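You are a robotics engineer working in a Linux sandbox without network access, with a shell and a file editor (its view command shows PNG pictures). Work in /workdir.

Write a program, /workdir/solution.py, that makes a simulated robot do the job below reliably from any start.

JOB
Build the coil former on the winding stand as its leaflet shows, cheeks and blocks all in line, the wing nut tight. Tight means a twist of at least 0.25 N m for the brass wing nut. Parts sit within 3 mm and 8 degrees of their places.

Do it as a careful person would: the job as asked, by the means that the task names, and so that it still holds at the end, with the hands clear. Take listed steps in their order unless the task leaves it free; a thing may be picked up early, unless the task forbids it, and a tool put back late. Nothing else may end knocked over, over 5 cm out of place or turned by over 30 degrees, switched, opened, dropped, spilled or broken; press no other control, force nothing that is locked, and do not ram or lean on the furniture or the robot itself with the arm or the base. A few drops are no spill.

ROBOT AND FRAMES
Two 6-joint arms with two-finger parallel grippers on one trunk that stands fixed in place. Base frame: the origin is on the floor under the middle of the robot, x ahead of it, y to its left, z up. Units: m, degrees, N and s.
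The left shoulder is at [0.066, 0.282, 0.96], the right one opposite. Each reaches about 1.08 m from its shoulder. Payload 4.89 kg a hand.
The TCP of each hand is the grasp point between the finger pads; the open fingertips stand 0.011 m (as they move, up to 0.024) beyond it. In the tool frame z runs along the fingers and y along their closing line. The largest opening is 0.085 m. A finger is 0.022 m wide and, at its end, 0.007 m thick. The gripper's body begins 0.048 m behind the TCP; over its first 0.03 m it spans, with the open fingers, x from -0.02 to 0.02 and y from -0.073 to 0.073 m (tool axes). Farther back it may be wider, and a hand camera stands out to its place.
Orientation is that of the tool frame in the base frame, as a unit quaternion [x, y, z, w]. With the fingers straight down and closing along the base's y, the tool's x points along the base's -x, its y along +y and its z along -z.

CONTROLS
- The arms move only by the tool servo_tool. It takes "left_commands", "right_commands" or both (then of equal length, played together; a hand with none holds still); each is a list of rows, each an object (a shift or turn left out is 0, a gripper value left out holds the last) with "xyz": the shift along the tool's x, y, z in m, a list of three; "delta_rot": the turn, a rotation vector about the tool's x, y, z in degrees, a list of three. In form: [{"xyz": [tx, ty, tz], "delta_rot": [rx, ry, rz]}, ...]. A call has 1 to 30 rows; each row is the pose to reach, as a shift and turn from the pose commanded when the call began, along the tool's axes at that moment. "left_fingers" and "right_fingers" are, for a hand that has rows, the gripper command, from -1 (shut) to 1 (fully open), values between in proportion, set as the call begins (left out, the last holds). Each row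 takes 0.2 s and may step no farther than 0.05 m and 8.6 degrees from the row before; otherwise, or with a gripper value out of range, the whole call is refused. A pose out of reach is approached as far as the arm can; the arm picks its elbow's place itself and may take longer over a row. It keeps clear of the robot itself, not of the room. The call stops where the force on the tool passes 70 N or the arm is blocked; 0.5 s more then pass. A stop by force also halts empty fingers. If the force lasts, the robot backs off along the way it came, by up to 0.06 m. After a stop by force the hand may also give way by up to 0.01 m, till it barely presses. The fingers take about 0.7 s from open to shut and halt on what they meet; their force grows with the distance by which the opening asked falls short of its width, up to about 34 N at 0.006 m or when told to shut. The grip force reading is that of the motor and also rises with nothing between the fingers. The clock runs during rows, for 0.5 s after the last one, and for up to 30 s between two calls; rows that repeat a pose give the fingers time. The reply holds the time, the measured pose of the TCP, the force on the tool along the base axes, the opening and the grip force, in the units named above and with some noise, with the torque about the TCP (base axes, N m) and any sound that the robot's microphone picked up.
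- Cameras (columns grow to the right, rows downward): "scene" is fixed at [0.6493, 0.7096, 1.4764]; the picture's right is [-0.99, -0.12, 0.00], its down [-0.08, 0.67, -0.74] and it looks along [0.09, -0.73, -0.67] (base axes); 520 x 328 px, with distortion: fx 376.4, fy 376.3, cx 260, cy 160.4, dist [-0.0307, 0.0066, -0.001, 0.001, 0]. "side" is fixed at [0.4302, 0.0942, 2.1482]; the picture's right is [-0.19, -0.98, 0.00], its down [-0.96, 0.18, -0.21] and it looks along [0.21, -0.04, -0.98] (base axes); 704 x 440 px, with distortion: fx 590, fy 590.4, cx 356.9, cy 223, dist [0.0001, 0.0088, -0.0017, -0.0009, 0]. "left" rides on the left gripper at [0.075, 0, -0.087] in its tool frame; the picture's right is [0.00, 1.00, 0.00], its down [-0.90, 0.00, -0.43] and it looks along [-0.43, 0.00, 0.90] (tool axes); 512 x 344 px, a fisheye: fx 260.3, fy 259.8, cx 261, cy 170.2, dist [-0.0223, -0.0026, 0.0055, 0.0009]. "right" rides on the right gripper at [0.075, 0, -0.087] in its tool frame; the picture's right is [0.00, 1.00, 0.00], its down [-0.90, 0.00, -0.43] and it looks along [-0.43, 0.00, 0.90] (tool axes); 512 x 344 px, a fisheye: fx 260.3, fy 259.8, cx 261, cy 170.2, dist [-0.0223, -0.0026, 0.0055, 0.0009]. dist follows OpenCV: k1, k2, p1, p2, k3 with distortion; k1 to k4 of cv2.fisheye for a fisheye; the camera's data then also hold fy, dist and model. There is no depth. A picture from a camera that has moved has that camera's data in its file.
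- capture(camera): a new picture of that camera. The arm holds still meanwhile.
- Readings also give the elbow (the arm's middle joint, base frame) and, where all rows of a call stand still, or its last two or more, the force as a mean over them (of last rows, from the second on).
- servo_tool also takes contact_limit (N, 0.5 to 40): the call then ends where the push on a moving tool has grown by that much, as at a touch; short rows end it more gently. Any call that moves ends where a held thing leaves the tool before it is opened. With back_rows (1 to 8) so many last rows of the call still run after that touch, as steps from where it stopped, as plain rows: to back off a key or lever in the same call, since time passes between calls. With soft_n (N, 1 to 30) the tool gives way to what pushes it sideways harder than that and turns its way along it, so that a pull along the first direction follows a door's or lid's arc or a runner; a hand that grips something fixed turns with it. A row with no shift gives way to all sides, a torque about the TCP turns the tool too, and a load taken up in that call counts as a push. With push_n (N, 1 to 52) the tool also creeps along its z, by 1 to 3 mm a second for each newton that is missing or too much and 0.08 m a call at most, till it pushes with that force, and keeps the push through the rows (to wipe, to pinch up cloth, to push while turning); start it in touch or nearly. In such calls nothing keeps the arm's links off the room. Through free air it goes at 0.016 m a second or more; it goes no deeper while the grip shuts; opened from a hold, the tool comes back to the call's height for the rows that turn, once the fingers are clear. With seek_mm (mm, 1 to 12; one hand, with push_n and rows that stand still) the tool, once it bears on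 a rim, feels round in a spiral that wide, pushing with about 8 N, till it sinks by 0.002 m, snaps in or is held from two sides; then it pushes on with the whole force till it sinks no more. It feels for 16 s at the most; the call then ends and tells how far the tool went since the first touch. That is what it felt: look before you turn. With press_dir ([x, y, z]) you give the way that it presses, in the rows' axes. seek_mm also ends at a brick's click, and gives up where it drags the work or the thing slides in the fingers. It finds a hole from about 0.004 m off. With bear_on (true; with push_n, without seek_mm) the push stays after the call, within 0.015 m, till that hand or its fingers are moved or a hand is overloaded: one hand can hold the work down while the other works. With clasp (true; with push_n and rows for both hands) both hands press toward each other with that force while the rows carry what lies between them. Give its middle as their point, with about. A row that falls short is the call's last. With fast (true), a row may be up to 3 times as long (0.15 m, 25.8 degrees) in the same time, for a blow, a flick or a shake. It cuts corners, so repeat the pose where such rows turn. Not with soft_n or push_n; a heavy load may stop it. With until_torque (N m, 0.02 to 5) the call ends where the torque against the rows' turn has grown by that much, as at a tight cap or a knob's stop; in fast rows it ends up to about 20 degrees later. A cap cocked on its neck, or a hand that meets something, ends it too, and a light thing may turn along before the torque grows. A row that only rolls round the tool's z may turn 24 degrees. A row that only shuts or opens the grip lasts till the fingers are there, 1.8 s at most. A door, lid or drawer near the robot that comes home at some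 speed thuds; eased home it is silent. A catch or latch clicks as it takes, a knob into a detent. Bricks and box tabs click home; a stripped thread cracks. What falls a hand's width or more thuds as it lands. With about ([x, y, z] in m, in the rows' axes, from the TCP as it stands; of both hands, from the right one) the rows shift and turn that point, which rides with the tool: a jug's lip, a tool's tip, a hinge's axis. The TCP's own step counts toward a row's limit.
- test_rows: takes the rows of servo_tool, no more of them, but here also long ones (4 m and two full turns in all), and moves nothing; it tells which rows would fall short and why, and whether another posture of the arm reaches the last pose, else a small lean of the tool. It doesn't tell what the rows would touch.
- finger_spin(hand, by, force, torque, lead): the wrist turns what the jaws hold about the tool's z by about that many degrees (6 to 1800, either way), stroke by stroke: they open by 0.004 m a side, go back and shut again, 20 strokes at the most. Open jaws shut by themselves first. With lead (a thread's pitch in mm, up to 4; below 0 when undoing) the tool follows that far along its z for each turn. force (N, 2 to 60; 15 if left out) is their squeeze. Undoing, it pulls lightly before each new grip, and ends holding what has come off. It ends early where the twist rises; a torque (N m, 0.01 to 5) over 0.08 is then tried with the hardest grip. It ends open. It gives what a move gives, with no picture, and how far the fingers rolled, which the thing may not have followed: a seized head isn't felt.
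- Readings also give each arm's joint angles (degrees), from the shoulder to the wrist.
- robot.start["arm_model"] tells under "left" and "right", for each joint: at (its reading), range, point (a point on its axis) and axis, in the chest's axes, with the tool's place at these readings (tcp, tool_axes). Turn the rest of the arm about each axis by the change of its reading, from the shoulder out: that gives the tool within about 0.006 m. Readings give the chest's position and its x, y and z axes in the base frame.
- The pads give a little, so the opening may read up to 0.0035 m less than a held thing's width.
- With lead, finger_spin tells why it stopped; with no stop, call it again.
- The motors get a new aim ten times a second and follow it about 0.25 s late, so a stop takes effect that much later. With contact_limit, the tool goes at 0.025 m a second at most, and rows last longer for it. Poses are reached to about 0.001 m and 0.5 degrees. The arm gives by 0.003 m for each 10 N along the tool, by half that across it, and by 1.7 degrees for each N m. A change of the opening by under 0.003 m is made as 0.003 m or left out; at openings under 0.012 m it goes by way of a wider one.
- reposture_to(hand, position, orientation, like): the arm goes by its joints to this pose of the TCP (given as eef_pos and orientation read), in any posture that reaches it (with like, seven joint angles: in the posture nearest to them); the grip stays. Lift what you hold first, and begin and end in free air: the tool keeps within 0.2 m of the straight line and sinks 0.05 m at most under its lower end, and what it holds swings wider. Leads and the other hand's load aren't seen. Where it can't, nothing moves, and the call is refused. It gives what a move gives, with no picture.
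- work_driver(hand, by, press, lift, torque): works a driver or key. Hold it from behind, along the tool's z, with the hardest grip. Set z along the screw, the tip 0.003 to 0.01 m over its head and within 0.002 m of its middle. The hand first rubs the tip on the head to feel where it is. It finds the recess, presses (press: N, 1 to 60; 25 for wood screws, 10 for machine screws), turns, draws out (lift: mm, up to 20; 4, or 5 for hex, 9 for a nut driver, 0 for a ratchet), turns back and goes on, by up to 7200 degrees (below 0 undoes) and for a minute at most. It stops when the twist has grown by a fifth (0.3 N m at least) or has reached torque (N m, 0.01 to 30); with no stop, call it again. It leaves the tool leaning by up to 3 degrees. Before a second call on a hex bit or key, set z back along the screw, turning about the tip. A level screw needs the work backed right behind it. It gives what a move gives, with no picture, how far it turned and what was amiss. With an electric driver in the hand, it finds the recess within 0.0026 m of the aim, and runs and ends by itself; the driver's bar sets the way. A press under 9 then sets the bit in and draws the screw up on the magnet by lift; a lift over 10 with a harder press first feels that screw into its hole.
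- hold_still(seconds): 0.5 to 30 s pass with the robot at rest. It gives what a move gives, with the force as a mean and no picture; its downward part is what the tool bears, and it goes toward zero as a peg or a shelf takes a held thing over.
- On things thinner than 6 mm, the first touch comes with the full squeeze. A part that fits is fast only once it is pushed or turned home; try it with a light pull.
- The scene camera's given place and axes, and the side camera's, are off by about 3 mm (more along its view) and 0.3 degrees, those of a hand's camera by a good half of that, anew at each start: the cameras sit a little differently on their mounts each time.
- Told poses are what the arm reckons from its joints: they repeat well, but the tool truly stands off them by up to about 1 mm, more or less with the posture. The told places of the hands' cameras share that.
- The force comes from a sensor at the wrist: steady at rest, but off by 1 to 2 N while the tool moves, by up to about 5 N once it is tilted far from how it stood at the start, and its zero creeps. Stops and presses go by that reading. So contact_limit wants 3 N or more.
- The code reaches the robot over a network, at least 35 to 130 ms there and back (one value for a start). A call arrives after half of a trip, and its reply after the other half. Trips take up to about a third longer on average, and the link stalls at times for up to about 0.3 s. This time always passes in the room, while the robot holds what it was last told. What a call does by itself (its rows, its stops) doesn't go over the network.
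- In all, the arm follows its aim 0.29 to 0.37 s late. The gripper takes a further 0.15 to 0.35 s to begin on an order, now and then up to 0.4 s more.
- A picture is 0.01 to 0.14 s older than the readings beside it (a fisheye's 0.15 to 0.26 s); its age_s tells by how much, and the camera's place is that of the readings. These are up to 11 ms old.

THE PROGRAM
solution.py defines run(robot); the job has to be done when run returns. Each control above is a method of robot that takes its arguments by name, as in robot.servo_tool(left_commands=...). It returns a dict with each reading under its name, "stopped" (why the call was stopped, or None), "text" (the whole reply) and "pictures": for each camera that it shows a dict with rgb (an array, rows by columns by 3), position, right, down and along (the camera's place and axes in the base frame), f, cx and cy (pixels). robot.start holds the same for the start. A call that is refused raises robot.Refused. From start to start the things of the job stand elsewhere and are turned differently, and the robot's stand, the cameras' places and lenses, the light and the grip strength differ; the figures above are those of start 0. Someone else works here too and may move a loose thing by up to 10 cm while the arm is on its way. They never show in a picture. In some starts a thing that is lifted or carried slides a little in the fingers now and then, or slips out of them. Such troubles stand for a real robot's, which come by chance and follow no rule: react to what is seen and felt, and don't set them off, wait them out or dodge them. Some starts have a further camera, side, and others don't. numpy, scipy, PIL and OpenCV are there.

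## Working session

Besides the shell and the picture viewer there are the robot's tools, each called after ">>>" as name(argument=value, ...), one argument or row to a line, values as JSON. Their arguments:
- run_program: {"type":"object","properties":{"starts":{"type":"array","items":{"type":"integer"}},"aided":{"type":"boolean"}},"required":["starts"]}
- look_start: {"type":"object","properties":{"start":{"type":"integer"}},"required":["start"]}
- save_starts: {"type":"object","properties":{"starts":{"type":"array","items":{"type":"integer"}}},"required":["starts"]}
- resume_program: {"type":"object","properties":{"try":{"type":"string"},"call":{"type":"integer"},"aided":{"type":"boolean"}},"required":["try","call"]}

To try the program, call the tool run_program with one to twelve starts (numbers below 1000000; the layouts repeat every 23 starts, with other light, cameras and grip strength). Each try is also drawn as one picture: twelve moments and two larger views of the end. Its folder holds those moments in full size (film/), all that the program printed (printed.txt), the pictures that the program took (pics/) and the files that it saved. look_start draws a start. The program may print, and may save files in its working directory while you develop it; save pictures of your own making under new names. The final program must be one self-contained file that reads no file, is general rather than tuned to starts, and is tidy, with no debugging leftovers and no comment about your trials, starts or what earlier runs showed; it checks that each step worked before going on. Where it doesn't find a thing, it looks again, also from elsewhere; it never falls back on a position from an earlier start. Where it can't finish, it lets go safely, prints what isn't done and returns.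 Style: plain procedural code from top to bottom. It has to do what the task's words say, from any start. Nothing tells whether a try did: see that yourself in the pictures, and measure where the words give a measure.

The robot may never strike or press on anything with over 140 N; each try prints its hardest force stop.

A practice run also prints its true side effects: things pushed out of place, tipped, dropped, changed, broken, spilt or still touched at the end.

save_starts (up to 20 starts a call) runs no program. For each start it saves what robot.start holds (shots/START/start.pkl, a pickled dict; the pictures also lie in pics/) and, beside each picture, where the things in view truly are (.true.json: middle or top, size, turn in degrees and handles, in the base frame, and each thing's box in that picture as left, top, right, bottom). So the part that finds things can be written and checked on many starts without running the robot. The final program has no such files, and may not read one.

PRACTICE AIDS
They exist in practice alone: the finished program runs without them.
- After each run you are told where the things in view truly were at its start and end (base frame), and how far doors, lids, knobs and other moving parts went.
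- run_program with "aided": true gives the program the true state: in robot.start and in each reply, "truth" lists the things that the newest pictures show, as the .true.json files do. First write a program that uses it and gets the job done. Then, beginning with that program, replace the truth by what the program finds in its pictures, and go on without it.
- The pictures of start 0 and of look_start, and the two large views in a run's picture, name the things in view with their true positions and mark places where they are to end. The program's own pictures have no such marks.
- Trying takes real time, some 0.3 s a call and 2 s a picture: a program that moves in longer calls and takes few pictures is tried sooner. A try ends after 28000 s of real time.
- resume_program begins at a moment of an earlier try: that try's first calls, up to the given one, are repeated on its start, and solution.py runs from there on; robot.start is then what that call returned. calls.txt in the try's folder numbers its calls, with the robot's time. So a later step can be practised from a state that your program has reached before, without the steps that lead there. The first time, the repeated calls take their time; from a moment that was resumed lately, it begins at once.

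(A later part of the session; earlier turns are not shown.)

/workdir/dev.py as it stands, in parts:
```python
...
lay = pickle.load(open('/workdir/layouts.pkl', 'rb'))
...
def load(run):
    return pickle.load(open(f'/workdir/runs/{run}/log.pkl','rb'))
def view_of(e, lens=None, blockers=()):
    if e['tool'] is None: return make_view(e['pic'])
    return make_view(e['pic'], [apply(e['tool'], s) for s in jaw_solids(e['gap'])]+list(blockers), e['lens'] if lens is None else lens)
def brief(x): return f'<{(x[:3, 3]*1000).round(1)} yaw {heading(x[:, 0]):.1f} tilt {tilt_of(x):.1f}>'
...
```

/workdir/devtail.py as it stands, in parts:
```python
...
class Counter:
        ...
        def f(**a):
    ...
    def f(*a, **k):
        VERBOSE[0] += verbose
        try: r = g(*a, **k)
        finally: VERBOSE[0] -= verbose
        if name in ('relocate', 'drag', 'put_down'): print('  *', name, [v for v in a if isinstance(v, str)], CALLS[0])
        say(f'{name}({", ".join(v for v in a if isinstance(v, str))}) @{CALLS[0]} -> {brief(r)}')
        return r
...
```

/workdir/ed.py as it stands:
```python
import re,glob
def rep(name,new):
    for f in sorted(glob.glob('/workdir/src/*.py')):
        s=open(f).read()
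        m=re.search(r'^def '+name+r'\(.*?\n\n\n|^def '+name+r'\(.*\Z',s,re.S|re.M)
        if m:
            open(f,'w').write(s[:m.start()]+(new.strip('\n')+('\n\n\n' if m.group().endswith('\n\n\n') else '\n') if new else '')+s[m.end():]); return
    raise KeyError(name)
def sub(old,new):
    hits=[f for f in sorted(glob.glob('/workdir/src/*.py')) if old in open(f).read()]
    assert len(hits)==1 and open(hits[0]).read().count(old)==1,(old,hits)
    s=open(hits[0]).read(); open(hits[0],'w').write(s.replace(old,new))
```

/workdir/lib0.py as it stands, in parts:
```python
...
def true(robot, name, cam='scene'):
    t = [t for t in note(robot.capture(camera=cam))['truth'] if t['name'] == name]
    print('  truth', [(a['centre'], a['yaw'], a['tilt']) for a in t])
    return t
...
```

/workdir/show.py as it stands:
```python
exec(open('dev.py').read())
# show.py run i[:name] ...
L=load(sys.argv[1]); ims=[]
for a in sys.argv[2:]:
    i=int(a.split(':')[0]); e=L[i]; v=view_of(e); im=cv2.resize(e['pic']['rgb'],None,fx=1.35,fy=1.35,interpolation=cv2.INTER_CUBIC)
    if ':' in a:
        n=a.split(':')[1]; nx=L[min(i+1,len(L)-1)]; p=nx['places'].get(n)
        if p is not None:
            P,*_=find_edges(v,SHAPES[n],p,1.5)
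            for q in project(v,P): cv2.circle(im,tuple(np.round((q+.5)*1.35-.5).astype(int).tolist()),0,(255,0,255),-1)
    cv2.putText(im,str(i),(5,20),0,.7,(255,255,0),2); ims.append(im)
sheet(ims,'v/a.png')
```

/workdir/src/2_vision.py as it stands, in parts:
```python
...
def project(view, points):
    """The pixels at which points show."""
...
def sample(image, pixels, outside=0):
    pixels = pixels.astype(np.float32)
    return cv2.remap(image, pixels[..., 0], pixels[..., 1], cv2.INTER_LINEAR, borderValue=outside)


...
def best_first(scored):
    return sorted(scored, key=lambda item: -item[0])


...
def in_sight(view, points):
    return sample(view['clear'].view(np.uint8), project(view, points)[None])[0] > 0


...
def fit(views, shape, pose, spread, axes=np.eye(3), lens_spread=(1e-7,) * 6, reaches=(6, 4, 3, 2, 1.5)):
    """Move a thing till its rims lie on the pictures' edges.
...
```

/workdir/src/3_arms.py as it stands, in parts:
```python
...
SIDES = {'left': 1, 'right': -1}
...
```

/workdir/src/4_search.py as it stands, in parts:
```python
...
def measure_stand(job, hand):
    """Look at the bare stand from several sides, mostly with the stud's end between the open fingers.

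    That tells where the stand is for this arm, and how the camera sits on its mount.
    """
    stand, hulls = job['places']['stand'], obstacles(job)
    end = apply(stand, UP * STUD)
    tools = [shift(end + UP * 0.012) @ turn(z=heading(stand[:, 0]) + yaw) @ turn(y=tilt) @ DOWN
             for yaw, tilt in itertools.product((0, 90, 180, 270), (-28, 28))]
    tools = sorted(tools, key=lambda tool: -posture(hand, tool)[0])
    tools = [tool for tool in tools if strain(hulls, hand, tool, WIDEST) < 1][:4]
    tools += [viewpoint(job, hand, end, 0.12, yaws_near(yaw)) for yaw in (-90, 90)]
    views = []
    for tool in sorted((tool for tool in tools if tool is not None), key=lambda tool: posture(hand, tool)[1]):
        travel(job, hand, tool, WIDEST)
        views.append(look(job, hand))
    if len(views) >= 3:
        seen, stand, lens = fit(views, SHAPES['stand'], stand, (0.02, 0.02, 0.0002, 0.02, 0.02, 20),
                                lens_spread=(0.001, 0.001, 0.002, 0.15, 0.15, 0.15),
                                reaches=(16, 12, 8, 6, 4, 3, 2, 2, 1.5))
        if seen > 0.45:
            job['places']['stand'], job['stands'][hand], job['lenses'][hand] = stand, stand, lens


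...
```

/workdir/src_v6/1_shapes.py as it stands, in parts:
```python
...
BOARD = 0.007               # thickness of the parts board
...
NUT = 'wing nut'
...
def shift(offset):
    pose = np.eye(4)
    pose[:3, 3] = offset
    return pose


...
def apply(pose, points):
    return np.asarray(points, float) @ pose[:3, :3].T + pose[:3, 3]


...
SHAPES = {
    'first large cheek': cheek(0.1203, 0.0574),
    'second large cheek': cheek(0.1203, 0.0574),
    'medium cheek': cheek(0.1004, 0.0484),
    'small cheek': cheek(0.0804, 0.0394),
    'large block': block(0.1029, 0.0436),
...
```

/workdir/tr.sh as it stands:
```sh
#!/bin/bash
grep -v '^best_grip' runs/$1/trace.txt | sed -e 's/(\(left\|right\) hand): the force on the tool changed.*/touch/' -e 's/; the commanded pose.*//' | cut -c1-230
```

View /workdir/v/a.png

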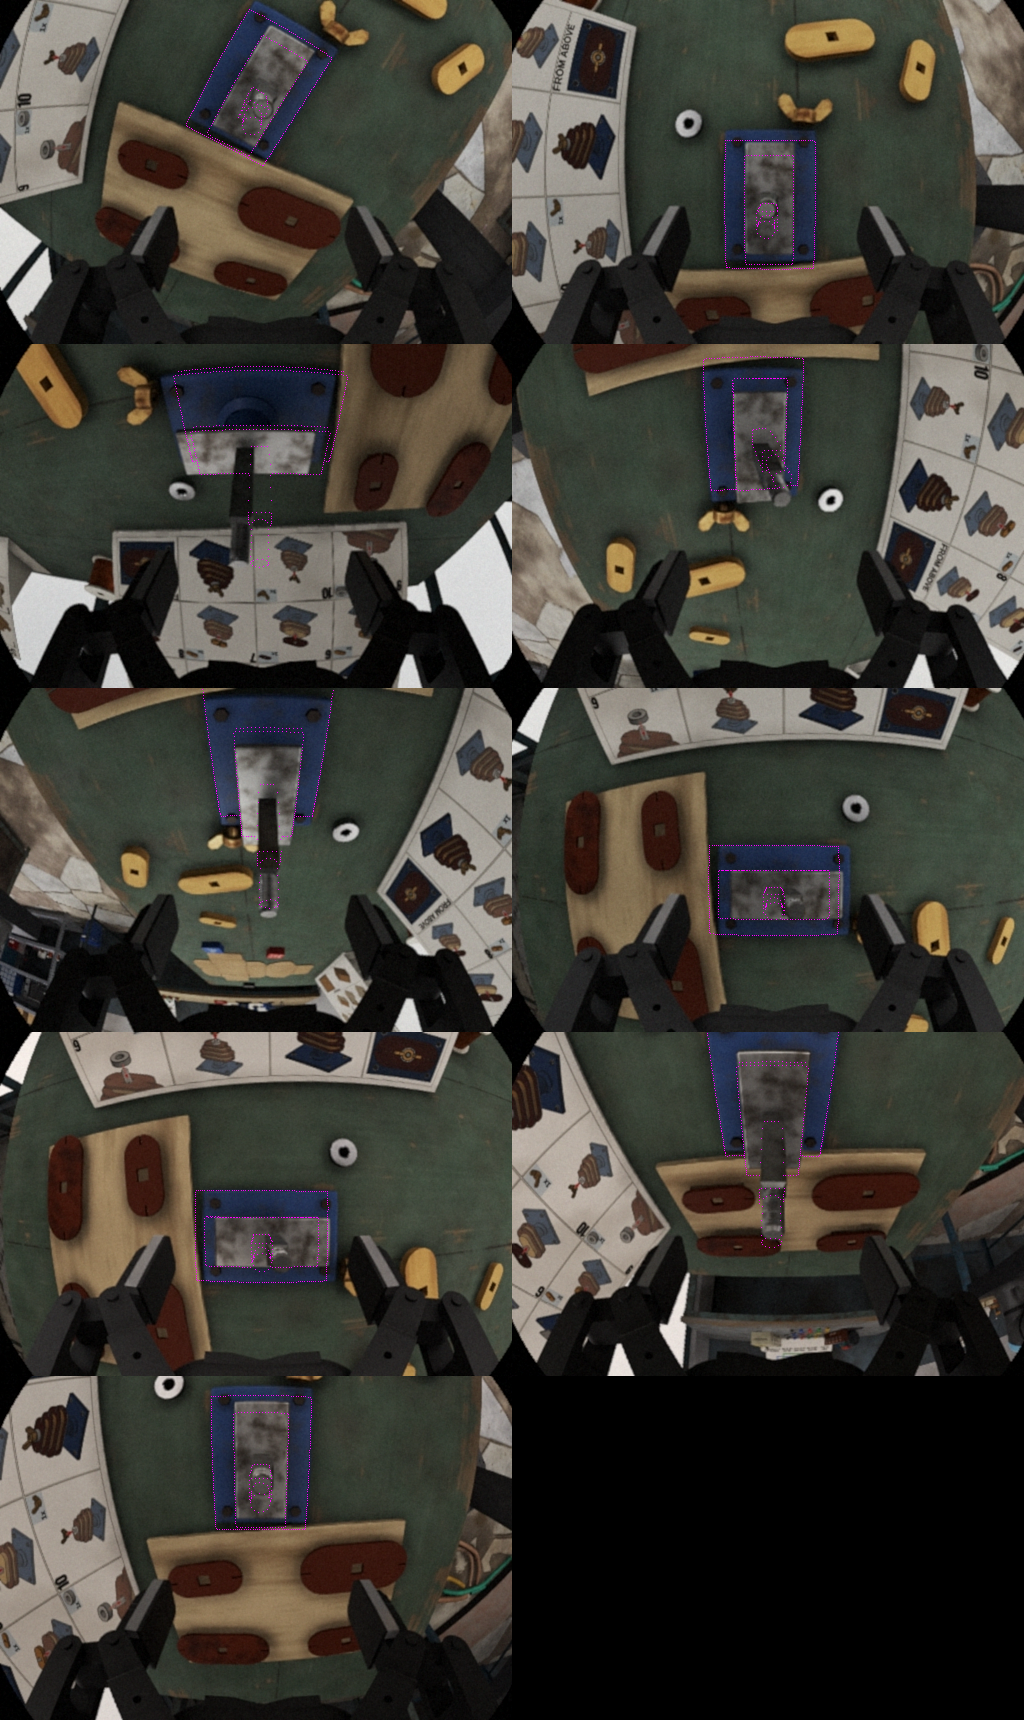

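```bash
cd /workdir && cat both.sh; cat > t_stand.py <<'E'
exec(open('dev.py').read())
for run in sys.argv[1:]:
    if not os.path.exists(f'runs/{run}/log.pkl'): continue
    L=load(run); s=int(run.split('start')[1]); true=lay[s%23][0]
    for hand in SIDES:
        E=[e for e in L if e['who'][-1]=='measure_stand' and e['camera']==hand]
        if len(E)<3: continue
        views=[view_of(e,np.eye(4)) for e in E]; stand=E[0]['places']['stand']
        t=time.process_time()
        fits=[fit(views, SHAPES['stand'], stand@shift([x,y,0]), (0.02, 0.02, 0.0002, 0.02, 0.02, 20),lens_spread=(0.001, 0.001, 0.002, 0.15, 0.15, 0.15),reaches=(16, 12, 8, 6, 4, 3, 2, 2, 1.5)) for x,y in ((0,0),(.012,0),(-.012,0),(0,.012),(0,-.012))]
        err=[norm(f[1][:2,3]-true[:2])*1000 for f in fits]
        good=[f[0] for f,e in zip(fits,err) if e<2.5]; bad=[f[0] for f,e in zip(fits,err) if e>=2.5]
        print(run,hand[0],'init',((stand[:2,3]-true[:2])*1000).round(0),'good',len(good),round(max(good+[0]),2),'bad',round(max(bad+[0]),2),'err',round(err[np.argmax([f[0] for f in fits])],1),flush=True)
E
time ./both.sh t_stand.py $(ls runs | grep -E '^03[01]_|^028_')
```

```text
#!/bin/bash
# both.sh script runs... : split over two cores
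export OMP_NUM_THREADS=1 OPENBLAS_NUM_THREADS=1
s=$1; shift; n=$(( ($# + 1) / 2 ))
python3 $s "${@:1:$n}" > /tmp/o1.txt 2>&1 & python3 $s "${@:$((n+1))}" > /tmp/o2.txt 2>&1; wait; cat /tmp/o1.txt /tmp/o2.txt
028_start4612 l init [ 2. 10.] good 0 0 bad 0.8 err 3.4
028_start4612 r init [-2.  3.] good 0 0 bad 0.82 err 3.9
028_start4613 l init [-1. -5.] good 0 0 bad 0.83 err 3.2
028_start4613 r init [-1. -3.] good 0 0 bad 0.83 err 3.4
028_start4614 l init [-3. -4.] good 0 0 bad 0.77 err 5.3
028_start4614 r init [-2. -5.] good 0 0 bad 0.86 err 4.4
028_start4615 l init [-1. -2.] good 0 0 bad 0.83 err 3.5
028_start4615 r init [-3. -1.] good 0 0 bad 0.83 err 3.4
028_start4616 l init [ 1. -5.] good 0 0 bad 0.79 err 4.9
028_start4616 r init [ 3. -4.] good 0 0 bad 0.77 err 5.8
028_start4617 l init [-3.  2.] good 0 0 bad 0.83 err 4.0
028_start4617 r init [-2.  3.] good 0 0 bad 0.82 err 4.2
028_start4618 l init [-14.  -1.] good 0 0 bad 0.77 err 10.0
028_start4618 r init [-10.  -2.] good 0 0 bad 0.84 err 9.5
028_start4619 l init [-1. -2.] good 0 0 bad 0.83 err 5.9
028_start4619 r init [-2. -5.] good 0 0 bad 0.81 err 4.9
028_start4620 l init [ 3. -4.] good 0 0 bad 0.86 err 4.6
028_start4620 r init [ 4. -2.] good 0 0 bad 0.87 err 4.5
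028_start4621 l init [-1. -2.] good 0 0 bad 0.8 err 4.1
028_start4621 r init [-4. -2.] good 0 0 bad 0.85 err 4.1
028_start4622 l init [ 2. -2.] good 3 0.79 bad 0.43 err 0.8
028_start4622 r init [-1. -0.] good 1 0.82 bad 0.52 err 1.6
028_start4626 l init [ 7. -5.] good 1 0.55 bad 0.82 err 8.4
028_start4626 r init [8. 2.] good 0 0 bad 0.79 err 8.6
031_start1032 l init [ 6. -2.] good 0 0 bad 0.82 err 5.1
031_start1032 r init [ 5. -1.] good 0 0 bad 0.87 err 4.1
031_start1133 l init [8. 6.] good 3 0.81 bad 0.43 err 2.3
031_start1133 r init [ 2. -0.] good 0 0 bad 0.82 err 2.6
031_start1739 l init [-7.  7.] good 0 0 bad 0.75 err 5.0
031_start1739 r init [-2.  6.] good 0 0 bad 0.78 err 4.3
031_start2042 l init [-9. -4.] good 0 0 bad 0.78 err 9.8
031_start2042 r init [-10.  -0.] good 0 0 bad 0.79 err 9.9
031_start7003 l init [2. 6.] good 0 0 bad 0.83 err 3.3
031_start7003 r init [-1. -3.] good 0 0 bad 0.84 err 3.1
031_start7012 l init [ 1. -3.] good 0 0 bad 0.85 err 4.5
031_start7012 r init [ 4. -2.] good 0 0 bad 0.83 err 4.1
031_start7014 l init [-2. -8.] good 2 0.81 bad 0.46 err 2.1
031_start7014 r init [-2. -1.] good 1 0.83 bad 0.52 err 2.2
031_start7021 l init [ 5. -1.] good 0 0 bad 0.8 err 2.7
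031_start7021 r init [3. 1.] good 1 0.81 bad 0.49 err 2.5
031_start7022 l init [3. 2.] good 0 0 bad 0.83 err 3.3
031_start7022 r init [ 3. -2.] good 0 0 bad 0.84 err 3.3
031_start7026 l init [4. 8.] good 3 0.76 bad 0.48 err 2.4
031_start7026 r init [-1. -2.] good 0 0 bad 0.74 err 2.8
031_start7033 l init [-18.  -7.] good 0 0 bad 0.83 err 9.7
031_start7033 r init [-10.   0.] good 0 0 bad 0.81 err 9.2
031_start830 l init [-8. -2.] good 0 0 bad 0.82 err 5.3
031_start830 r init [-5.  0.] good 0 0 bad 0.79 err 5.1
real	0m20.562s
user	0m39.928s
sys	0m0.445s
```

```bash
cd /workdir && cp -r src src_v7 && python3 - <<'E'
exec(open('ed.py').read())
sub("""        seen, stand, lens = fit(views, SHAPES['stand'], stand, (0.02, 0.02, 0.0002, 0.02, 0.02, 20),
                                lens_spread=(0.001, 0.001, 0.002, 0.15, 0.15, 0.15),
                                reaches=(16, 12, 8, 6, 4, 3, 2, 2, 1.5))
        if seen > 0.45:
""","""        steps = np.arange(-3, 4) * 0.008
        seen, stand, lens = best_first(
            fit(views, SHAPES['stand'], stand @ shift([x, y, 0]), (0.02, 0.02, 0.0002, 0.02, 0.02, 20),
                lens_spread=(0.001, 0.001, 0.002, 0.15, 0.15, 0.15), reaches=(16, 12, 8, 6, 4, 3, 2, 2, 1.5))
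            for x, y in itertools.product(steps, steps))[0]
        print(f'  stand {hand} seen {seen:.2f}', brief(stand))  # DEV
        if seen > 0.6:
""")
E
cat > t_stand.py <<'E'
exec(open('dev.py').read())
for run in sys.argv[1:]:
    if not os.path.exists(f'runs/{run}/log.pkl'): continue
    L=load(run); s=int(run.split('start')[1]); true=lay[s%23][0]
    true=np.array([.64,.1]) if true[0]<.7 else np.array([round(true[0]/.05)*.05, round((true[1]-.01)/.05)*.05+.01])
    out=[]
    for hand in SIDES:
        E=[e for e in L if e['who'][-1]=='measure_stand' and e['camera']==hand]
        if len(E)<3: continue
        views=[view_of(e,np.eye(4)) for e in E]; stand=E[0]['places']['stand']
        steps=np.arange(-3,4)*.008
        fits=best_first(fit(views, SHAPES['stand'], stand@shift([x,y,0]), (0.02, 0.02, 0.0002, 0.02, 0.02, 20),lens_spread=(0.001, 0.001, 0.002, 0.15, 0.15, 0.15),reaches=(16, 12, 8, 6, 4, 3, 2, 2, 1.5)) for x,y in itertools.product(steps,steps))
        err=[norm(f[1][:2,3]-true[:2])*1000 for f in fits]
        good=[f for f,e in zip(fits,err) if e<2]; bad=[f[0] for f,e in zip(fits,err) if e>=2]
        out.append(f"{hand[0]} init {norm(stand[:2,3]-true)*1000:.0f} good {len(good)} {fits[0][0]:.2f} bad {max(bad+[0]):.2f} err {err[0]:.1f} spr {np.ptp([f[1][:2,3] for f in good],axis=0).max()*1000 if good else -1:.1f}")
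    if out: print(run,' | '.join(out),flush=True)
E
time ./both.sh t_stand.py $(ls runs | grep -E '^03[01]_|^02[2-9]_')
```

```text
022_start13 l init 4 good 4 0.82 bad 0.57 err 0.7 spr 0.0 | r init 1 good 9 0.76 bad 0.52 err 0.1 spr 0.4
022_start2 l init 5 good 4 0.77 bad 0.53 err 1.5 spr 0.0 | r init 1 good 8 0.76 bad 0.50 err 0.2 spr 0.0
022_start20 l init 5 good 6 0.86 bad 0.56 err 0.8 spr 0.0 | r init 1 good 9 0.85 bad 0.56 err 1.1 spr 0.0
022_start21 l init 5 good 4 0.80 bad 0.52 err 1.3 spr 0.0 | r init 1 good 9 0.84 bad 0.47 err 1.0 spr 0.0
022_start5 l init 3 good 6 0.81 bad 0.47 err 1.2 spr 0.0 | r init 1 good 9 0.86 bad 0.49 err 0.1 spr 0.0
022_start9 l init 4 good 6 0.84 bad 0.49 err 0.7 spr 0.0 | r init 1 good 6 0.84 bad 0.49 err 0.6 spr 0.0
025_start4600 l init 6 good 6 0.78 bad 0.56 err 0.5 spr 0.0 | r init 1 good 9 0.83 bad 0.52 err 0.6 spr 0.0
025_start4601 l init 2 good 6 0.83 bad 0.49 err 1.1 spr 0.0 | r init 1 good 8 0.83 bad 0.51 err 0.6 spr 0.0
025_start4602 l init 3 good 6 0.82 bad 0.51 err 1.6 spr 0.0 | r init 2 good 9 0.87 bad 0.51 err 1.1 spr 0.0
025_start4603 l init 2 good 9 0.73 bad 0.49 err 0.5 spr 0.2 | r init 1 good 9 0.79 bad 0.54 err 0.2 spr 0.0
025_start4604 l init 2 good 6 0.82 bad 0.47 err 0.1 spr 0.0 | r init 0 good 7 0.83 bad 0.48 err 1.7 spr 0.0
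025_start4605 l init 2 good 8 0.82 bad 0.48 err 0.9 spr 0.0 | r init 1 good 9 0.82 bad 0.48 err 1.0 spr 0.0
025_start4606 l init 4 good 7 0.84 bad 0.47 err 1.2 spr 0.0 | r init 1 good 7 0.83 bad 0.48 err 0.9 spr 0.5
025_start4607 l init 4 good 6 0.84 bad 0.49 err 1.0 spr 0.0 | r init 1 good 9 0.81 bad 0.49 err 0.7 spr 0.0
025_start4608 l init 3 good 6 0.79 bad 0.52 err 0.6 spr 0.0 | r init 1 good 9 0.82 bad 0.49 err 1.3 spr 0.0
025_start4609 l init 3 good 8 0.83 bad 0.48 err 0.9 spr 0.0 | r init 1 good 8 0.83 bad 0.53 err 0.5 spr 0.0
025_start4610 l init 3 good 8 0.83 bad 0.51 err 0.5 spr 0.0 | r init 0 good 9 0.84 bad 0.49 err 0.4 spr 0.3
025_start4611 l init 2 good 8 0.82 bad 0.57 err 1.1 spr 0.2 | r init 1 good 6 0.85 bad 0.51 err 1.4 spr 0.0
028_start4612 l init 7 good 6 0.80 bad 0.45 err 1.2 spr 0.0 | r init 1 good 9 0.82 bad 0.51 err 0.5 spr 0.0
028_start4613 l init 3 good 9 0.83 bad 0.49 err 1.1 spr 0.0 | r init 1 good 9 0.83 bad 0.50 err 1.2 spr 0.0
028_start4614 l init 1 good 6 0.77 bad 0.47 err 1.0 spr 0.0 | r init 1 good 5 0.86 bad 0.55 err 0.3 spr 0.0
028_start4615 l init 3 good 6 0.83 bad 0.52 err 1.2 spr 0.0 | r init 1 good 9 0.83 bad 0.50 err 0.9 spr 0.0
028_start4616 l init 2 good 7 0.79 bad 0.47 err 0.6 spr 0.0 | r init 1 good 9 0.77 bad 0.45 err 1.3 spr 0.0
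028_start4617 l init 2 good 8 0.83 bad 0.48 err 0.5 spr 0.0 | r init 1 good 9 0.82 bad 0.46 err 0.4 spr 0.0
028_start4618 l init 4 good 6 0.77 bad 0.50 err 1.6 spr 0.1 | r init 2 good 8 0.84 bad 0.55 err 0.5 spr 0.0
028_start4619 l init 3 good 6 0.83 bad 0.52 err 1.5 spr 0.0 | r init 1 good 9 0.81 bad 0.47 err 0.8 spr 0.0
028_start4620 l init 3 good 6 0.86 bad 0.54 err 0.4 spr 0.0 | r init 0 good 9 0.87 bad 0.54 err 0.7 spr 0.0
028_start4621 l init 3 good 6 0.80 bad 0.46 err 0.4 spr 0.0 | r init 0 good 0 0.85 bad 0.85 err 2.1 spr -1.0
028_start4622 l init 4 good 6 0.79 bad 0.45 err 1.3 spr 0.2 | r init 1 good 9 0.82 bad 0.49 err 1.0 spr 0.0
028_start4626 l init 7 good 9 0.82 bad 0.55 err 0.3 spr 0.0 | r init 0 good 9 0.79 bad 0.55 err 0.8 spr 0.0
031_start1032 l init 2 good 9 0.82 bad 0.54 err 1.1 spr 0.0 | r init 1 good 9 0.87 bad 0.56 err 0.5 spr 0.0
031_start1133 l init 9 good 6 0.81 bad 0.45 err 0.3 spr 0.0 | r init 0 good 7 0.82 bad 0.48 err 0.7 spr 0.0
031_start1739 l init 12 good 4 0.75 bad 0.52 err 0.5 spr 0.0 | r init 10 good 4 0.78 bad 0.53 err 0.3 spr 0.0
031_start2042 l init 4 good 4 0.78 bad 0.49 err 0.2 spr 0.0 | r init 0 good 8 0.79 bad 0.48 err 0.3 spr 0.0
031_start7003 l init 9 good 6 0.83 bad 0.47 err 1.1 spr 0.0 | r init 1 good 6 0.84 bad 0.54 err 0.8 spr 0.0
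031_start7012 l init 3 good 9 0.85 bad 0.53 err 0.4 spr 0.1 | r init 0 good 9 0.83 bad 0.56 err 0.8 spr 0.0
031_start7014 l init 8 good 9 0.81 bad 0.46 err 0.9 spr 0.0 | r init 1 good 9 0.83 bad 0.47 err 0.9 spr 0.0
031_start7021 l init 3 good 5 0.80 bad 0.44 err 1.0 spr 0.3 | r init 1 good 8 0.81 bad 0.47 err 0.6 spr 0.0
031_start7022 l init 5 good 6 0.83 bad 0.53 err 0.9 spr 0.0 | r init 1 good 9 0.84 bad 0.51 err 0.5 spr 0.0
031_start7026 l init 11 good 6 0.76 bad 0.49 err 1.4 spr 0.0 | r init 1 good 7 0.74 bad 0.56 err 1.0 spr 0.9
031_start7033 l init 11 good 6 0.83 bad 0.51 err 0.4 spr 0.0 | r init 0 good 9 0.81 bad 0.45 err 1.8 spr 0.0
031_start830 l init 3 good 4 0.82 bad 0.55 err 0.7 spr 0.0 | r init 1 good 9 0.79 bad 0.49 err 0.9 spr 0.0
real	5m41.329s
user	10m17.789s
sys	0m0.540s
```

```bash
cd /workdir && python3 - <<'E'
exec(open('ed.py').read())
sub("        if seen > 0.6:\n            job['places']['stand']","        if seen > 0.62:\n            job['places']['stand']")
sub("""    for hand in SIDES:
        measure_stand(job, hand)
""","""    for hand in 2 * list(SIDES):
        if hand not in job['stands']:
            measure_stand(job, hand)
""")
E
./tr.sh 031_start1739 | tail -42 | cut -c1-170; python3 show.py 031_start1739 189 191 192 193 195 197
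```

```text
    stop [ 0.2 -7.7 -0.8] [-0.4  0.4  0.4] True
   [call 2031] t 4403.1 right 3 [0.8538, -0.105, 0.8603] F [0.7, -2.8, -4.6] T [0.69, 0.17, 0.02] gap 0.0416 0.0 j7 58.8 
set_gap(right) @2031 -> 0.0416
   [call 2032] t 4404.8 right 5 [0.8536, -0.1049, 0.9101] F [1.2, -2.7, -5.1] T [0.75, 0.23, 0.08] gap 0.0416 0.0 j7 58.9 
deliver(right) @2032 -> True
mount(collar) @2032 -> None
   [call 2035] t 4414.8 right 3 [0.8164, -0.1862, 0.7892] F [0.8, -2.1, -3.4] T [0.52, 0.03, 0.14] gap 0.0728 0.1 j7 -87.6 
set_gap(right) @2035 -> 0.0728
   [look 186 call 2037] right ['pick', 'approach', 'lies_still']
  recheck wing nut seen 0.72 of 0.55 colour 0.97 round 0.43 <[ 817.3 -159.5  741.5] yaw -5.1 tilt 90.0> 24
recheck(wing nut) @2037 -> True
   [call 2039] t 4420.0 right 9 [0.8149, -0.1854, 0.754] F [1.2, -2.3, -3.4] T [0.53, 0.08, 0.18] gap 0.0724 0.1 j7 -88.9 
feel_to(right) @2039 -> -0.0005
   [call 2040] t 4421.9 right 3 [0.8148, -0.1855, 0.7541] F [1.4, -2.3, -3.1] T [0.51, 0.12, 0.19] gap 0.0536 23.4 j7 -88.9 
set_gap(right) @2040 -> 0.0536
pick(wing nut) @2041 -> right
   [call 2042] t 4430.8 right 30 [0.8518, -0.0946, 0.9206] F [1.0, -2.6, -4.9] T [0.64, 0.15, 0.1] gap 0.0536 23.6 j7 75.5 
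   [call 2043] t 4431.7 right 1 [0.8524, -0.0936, 0.9141] F [1.3, -2.6, -4.9] T [0.65, 0.19, 0.14] gap 0.0536 23.4 j7 76.4 
   [look 187 call 2045] right ['deliver', 'f', 'inspect_grip']
  wing nut right lean -50: seen 0.73 0.73 change [-0.1  0.6 -0.1] [-0.5  0.   0.5] y [0.5]
inspect_grip(right) @2045 -> True
   [call 2046] t 4434.4 right 4 [0.8527, -0.0934, 0.8941] F [0.5, -3.3, -4.4] T [0.66, 0.1, 0.04] gap 0.0536 23.3 j7 75.3 
   [call 2047] t 4437.3 right 16 [0.8524, -0.0935, 0.8871] F [1.3, -2.6, -3.8] T [0.66, 0.19, 0.13] gap 0.0536 24.1 j7 74.3 stopped in row 12 touch
feel_to(right) @2047 -> 0.0027
   [look 188 call 2049] right ['f', 'deliver', 'lower_onto_stud']
   [call 2050] t 4440.3 right 3 [0.8524, -0.0935, 0.8871] F [1.4, -2.8, -4.5] T [0.71, 0.2, 0.13] gap 0.0684 0.0 j7 74.3 
set_gap(right) @2050 -> 0.0684
   [call 2051] t 4441.6 right 3 [0.8524, -0.0936, 0.9169] F [0.9, -1.9, -4.1] T [0.57, 0.16, 0.1] gap 0.0684 0.0 j7 74.4 
deliver(right) @2051 -> True
mount(wing nut) @2051 -> None
   [call 2053] t 4450.1 right 3 [0.8758, -0.0557, 0.8975] F [0.1, -2.0, -2.2] T [0.31, 0.02, 0.08] gap 0.0852 0.0 j7 -29.4 
set_gap(right) @2053 -> 0.0852
   [look 189 call 2055] right ['fasten_nut', 'see_on_stand', 'look_at']
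   [look 190 call 2058] right ['fasten_nut', 'see_on_stand', 'look_at']
   [look 191 call 2061] right ['f', 'survey', 'look_at']
   [look 192 call 2064] right ['f', 'survey', 'look_at']
   [look 193 call 2068] left ['f', 'survey', 'look_at']
   [look 194 call 2072] right ['f', 'survey', 'look_at']
   [look 195 call 2075] right ['f', 'survey', 'look_at']
   [look 196 call 2079] left ['f', 'survey', 'look_at']
   [look 197 call 2082] left ['f', 'survey', 'look_at']
survey() @2082 -> None
```

View /workdir/v/a.png

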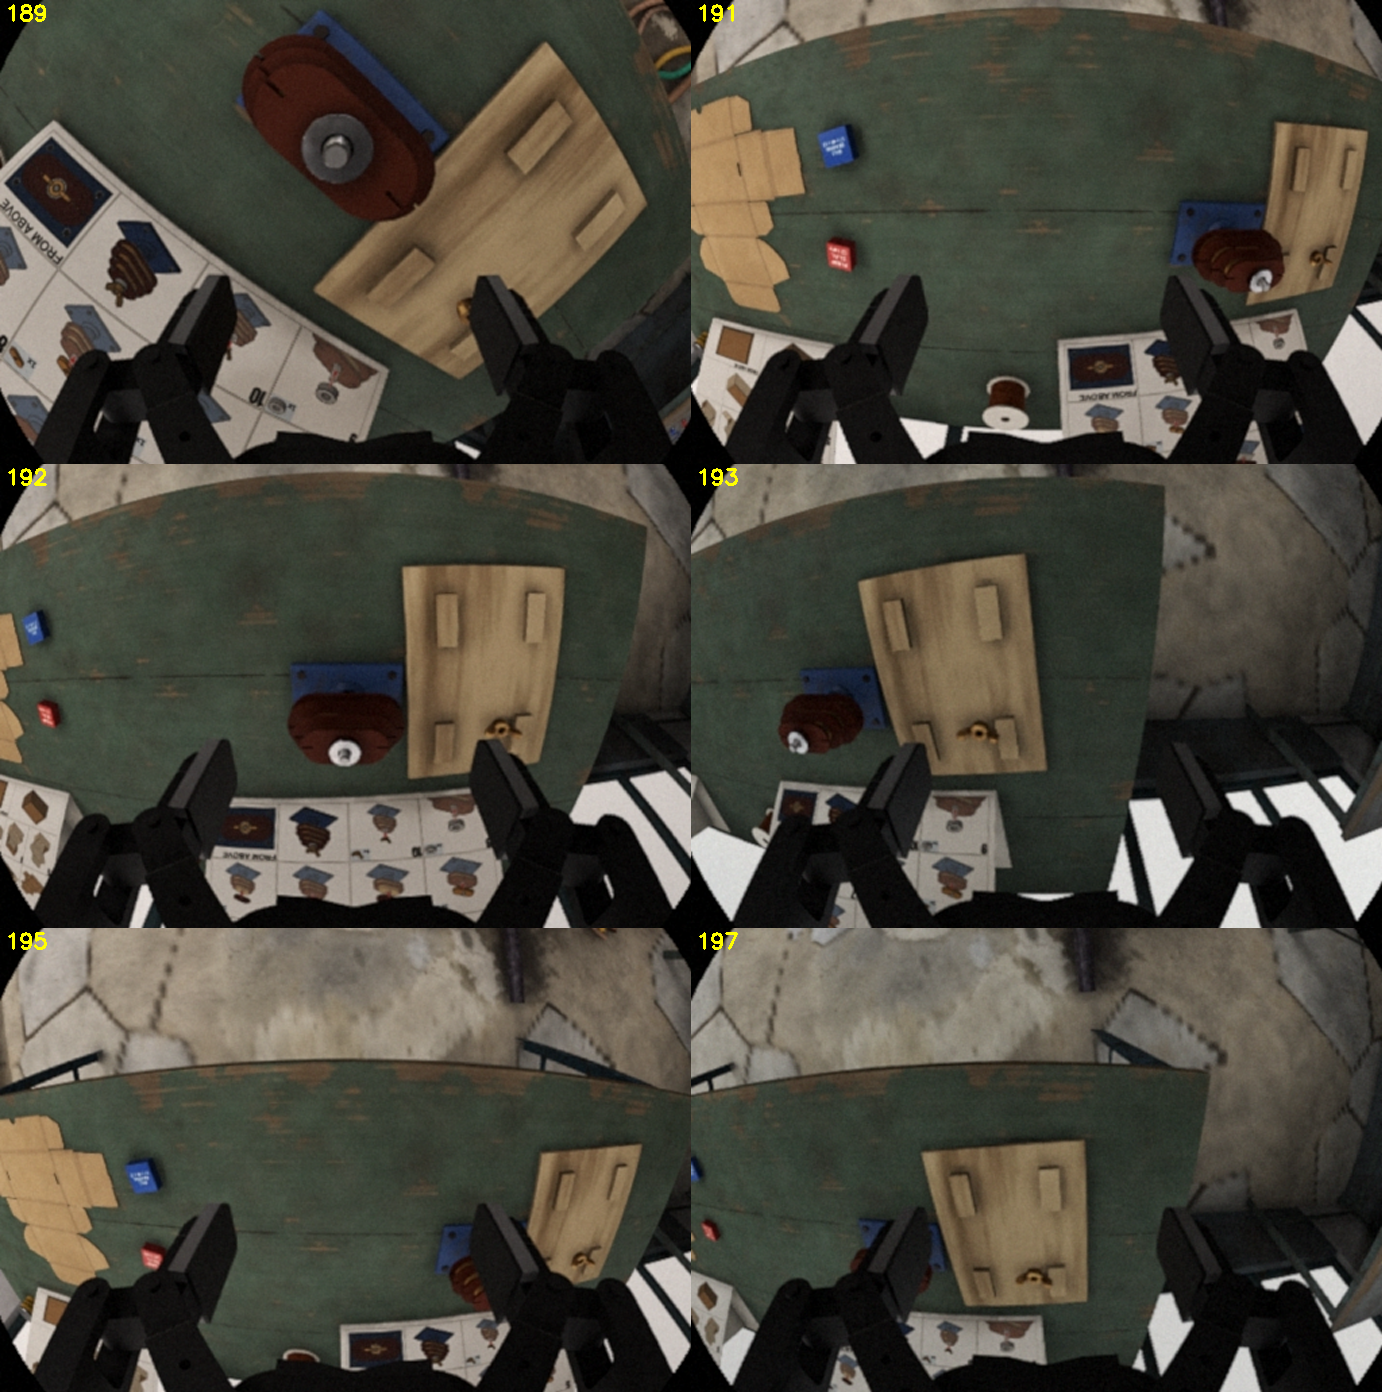

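```bash
cd /workdir && cat > t_sat.py <<'E'
exec(open('dev.py').read())
for run in sys.argv[1:]:
    if not os.path.exists(f'runs/{run}/log.pkl'): continue
    L=load(run); P=next(e['places'] for e in L if 'lies_still' in e['who'])
    vals={n:[] for n in ['board','large block','small block',NUT]}
    for e in L[:22]:
        if e['tool'] is None or 'lies_still' in e['who'] or e['held']: continue
        v=view_of(e); lg=np.log(cv2.GaussianBlur(v['rgb'],(0,0),.8)+6); sat=lg[...,0]-lg[...,2]
        for n in vals:
            if n not in P: continue
            if n=='board': pts=apply(P[n],[(x,y,BOARD) for x in np.linspace(-.135,.135,20) for y in (-.095,0,.095)])
            else: pts=apply(P[n],np.vstack([.8*s.reshape(-1,3)+.2*s.mean(axis=(0,1)) for s in SHAPES[n]['solids']]))
            ok=in_sight(v,pts)
            if ok.mean()>.6: vals[n]+=list(sample(sat,project(v,pts)[None])[0][ok])
    print(run,' | '.join(f'{n[:7]} {np.percentile(x,[25,50,90 if n=="board" else 75])}' for n,x in vals.items() if x))
E
./both.sh t_sat.py $(ls runs | grep -E '^03[01]_|^028_')
```

```text
028_start4612 board [0.29 0.33 0.46] | large b [0.64 0.71 0.8 ] | small b [0.56 0.59 0.64] | wing nu [0.57 0.64 0.74]
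028_start4613 board [0.07 0.17 0.41] | large b [0.32 0.44 0.5 ] | small b [0.26 0.37 0.52] | wing nu [0.28 0.41 0.57]
028_start4614 board [0.37 0.42 0.84] | large b [0.6  0.68 0.76] | small b [0.55 0.61 0.73] | wing nu [0.6  0.72 0.83]
028_start4615 board [0.5  0.53 0.99] | large b [0.72 0.82 0.93] | small b [0.6  0.66 0.81] | wing nu [0.66 0.77 0.9 ]
028_start4616 board [0.4  0.44 0.52] | large b [0.77 0.8  0.85] | small b [0.62 0.68 0.78] | wing nu [0.65 0.75 0.83]
028_start4617 board [0.43 0.47 0.68] | large b [0.78 0.81 0.88] | small b [0.72 0.77 0.83] | wing nu [0.66 0.77 0.85]
028_start4618 board [0.29 0.32 0.71] | large b [0.7  0.74 0.78] | small b [0.62 0.65 0.7 ] | wing nu [0.54 0.62 0.68]
028_start4619 board [0.29 0.32 0.48] | large b [0.48 0.54 0.63] | small b [0.47 0.54 0.63] | wing nu [0.57 0.68 0.81]
028_start4620 board [0.27 0.33 0.71] | large b [0.54 0.6  0.71] | small b [0.49 0.55 0.69] | wing nu [0.44 0.6  0.72]
028_start4621 board [0.24 0.28 0.77] | large b [0.27 0.35 0.42] | small b [0.3  0.36 0.46] | wing nu [0.32 0.49 0.76]
028_start4622 board [0.44 0.47 0.61] | large b [0.79 0.84 0.9 ] | small b [0.71 0.78 0.85] | wing nu [0.64 0.71 0.79]
028_start4626 board [0.32 0.35 0.44] | large b [0.64 0.69 0.75] | small b [0.66 0.7  0.77] | wing nu [0.45 0.6  0.73]
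031_start1032 board [0.34 0.37 0.5 ] | large b [0.56 0.62 0.71] | small b [0.46 0.55 0.69] | wing nu [0.48 0.63 0.73]
031_start1133 board [0.39 0.41 0.61] | large b [0.74 0.8  0.87] | small b [0.77 0.82 0.86] | wing nu [0.64 0.71 0.8 ]
031_start1739 board [0.44 0.47 0.69] | large b [0.8  0.84 0.89] | small b [0.7  0.77 0.83] | wing nu [0.66 0.77 0.87]
031_start2042 board [0.36 0.42 0.61] | large b [0.81 0.85 0.89] | small b [0.77 0.84 0.87] | wing nu [0.62 0.72 0.79]
031_start7003 board [0.38 0.45 1.1 ] | large b [0.62 0.71 0.8 ] | small b [0.56 0.61 0.74] | wing nu [0.69 0.8  0.93]
031_start7012 board [0.24 0.28 0.83] | large b [0.33 0.41 0.55] | small b [0.26 0.32 0.5 ] | wing nu [0.39 0.55 0.69]
031_start7014 board [0.28 0.32 0.4 ] | large b [0.64 0.69 0.74] | small b [0.59 0.65 0.71] | wing nu [0.47 0.55 0.64]
031_start7021 board [0.45 0.48 0.62] | large b [0.79 0.85 0.92] | small b [0.79 0.84 0.88] | wing nu [0.66 0.76 0.86]
031_start7022 board [0.39 0.46 0.64] | large b [0.6  0.67 0.79] | small b [0.65 0.73 0.9 ] | wing nu [0.63 0.81 0.92]
031_start7026 board [0.16 0.26 0.79] | large b [0.55 0.61 0.7 ] | small b [0.37 0.41 0.53] | wing nu [0.47 0.56 0.66]
031_start7033 board [0.4  0.44 0.81] | large b [0.68 0.75 0.86] | small b [0.54 0.62 0.69] | wing nu [0.67 0.79 0.92]
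031_start830 board [0.43 0.48 1.03] | large b [0.64 0.74 0.84] | small b [0.58 0.69 0.83] | wing nu [0.55 0.71 0.87]
```

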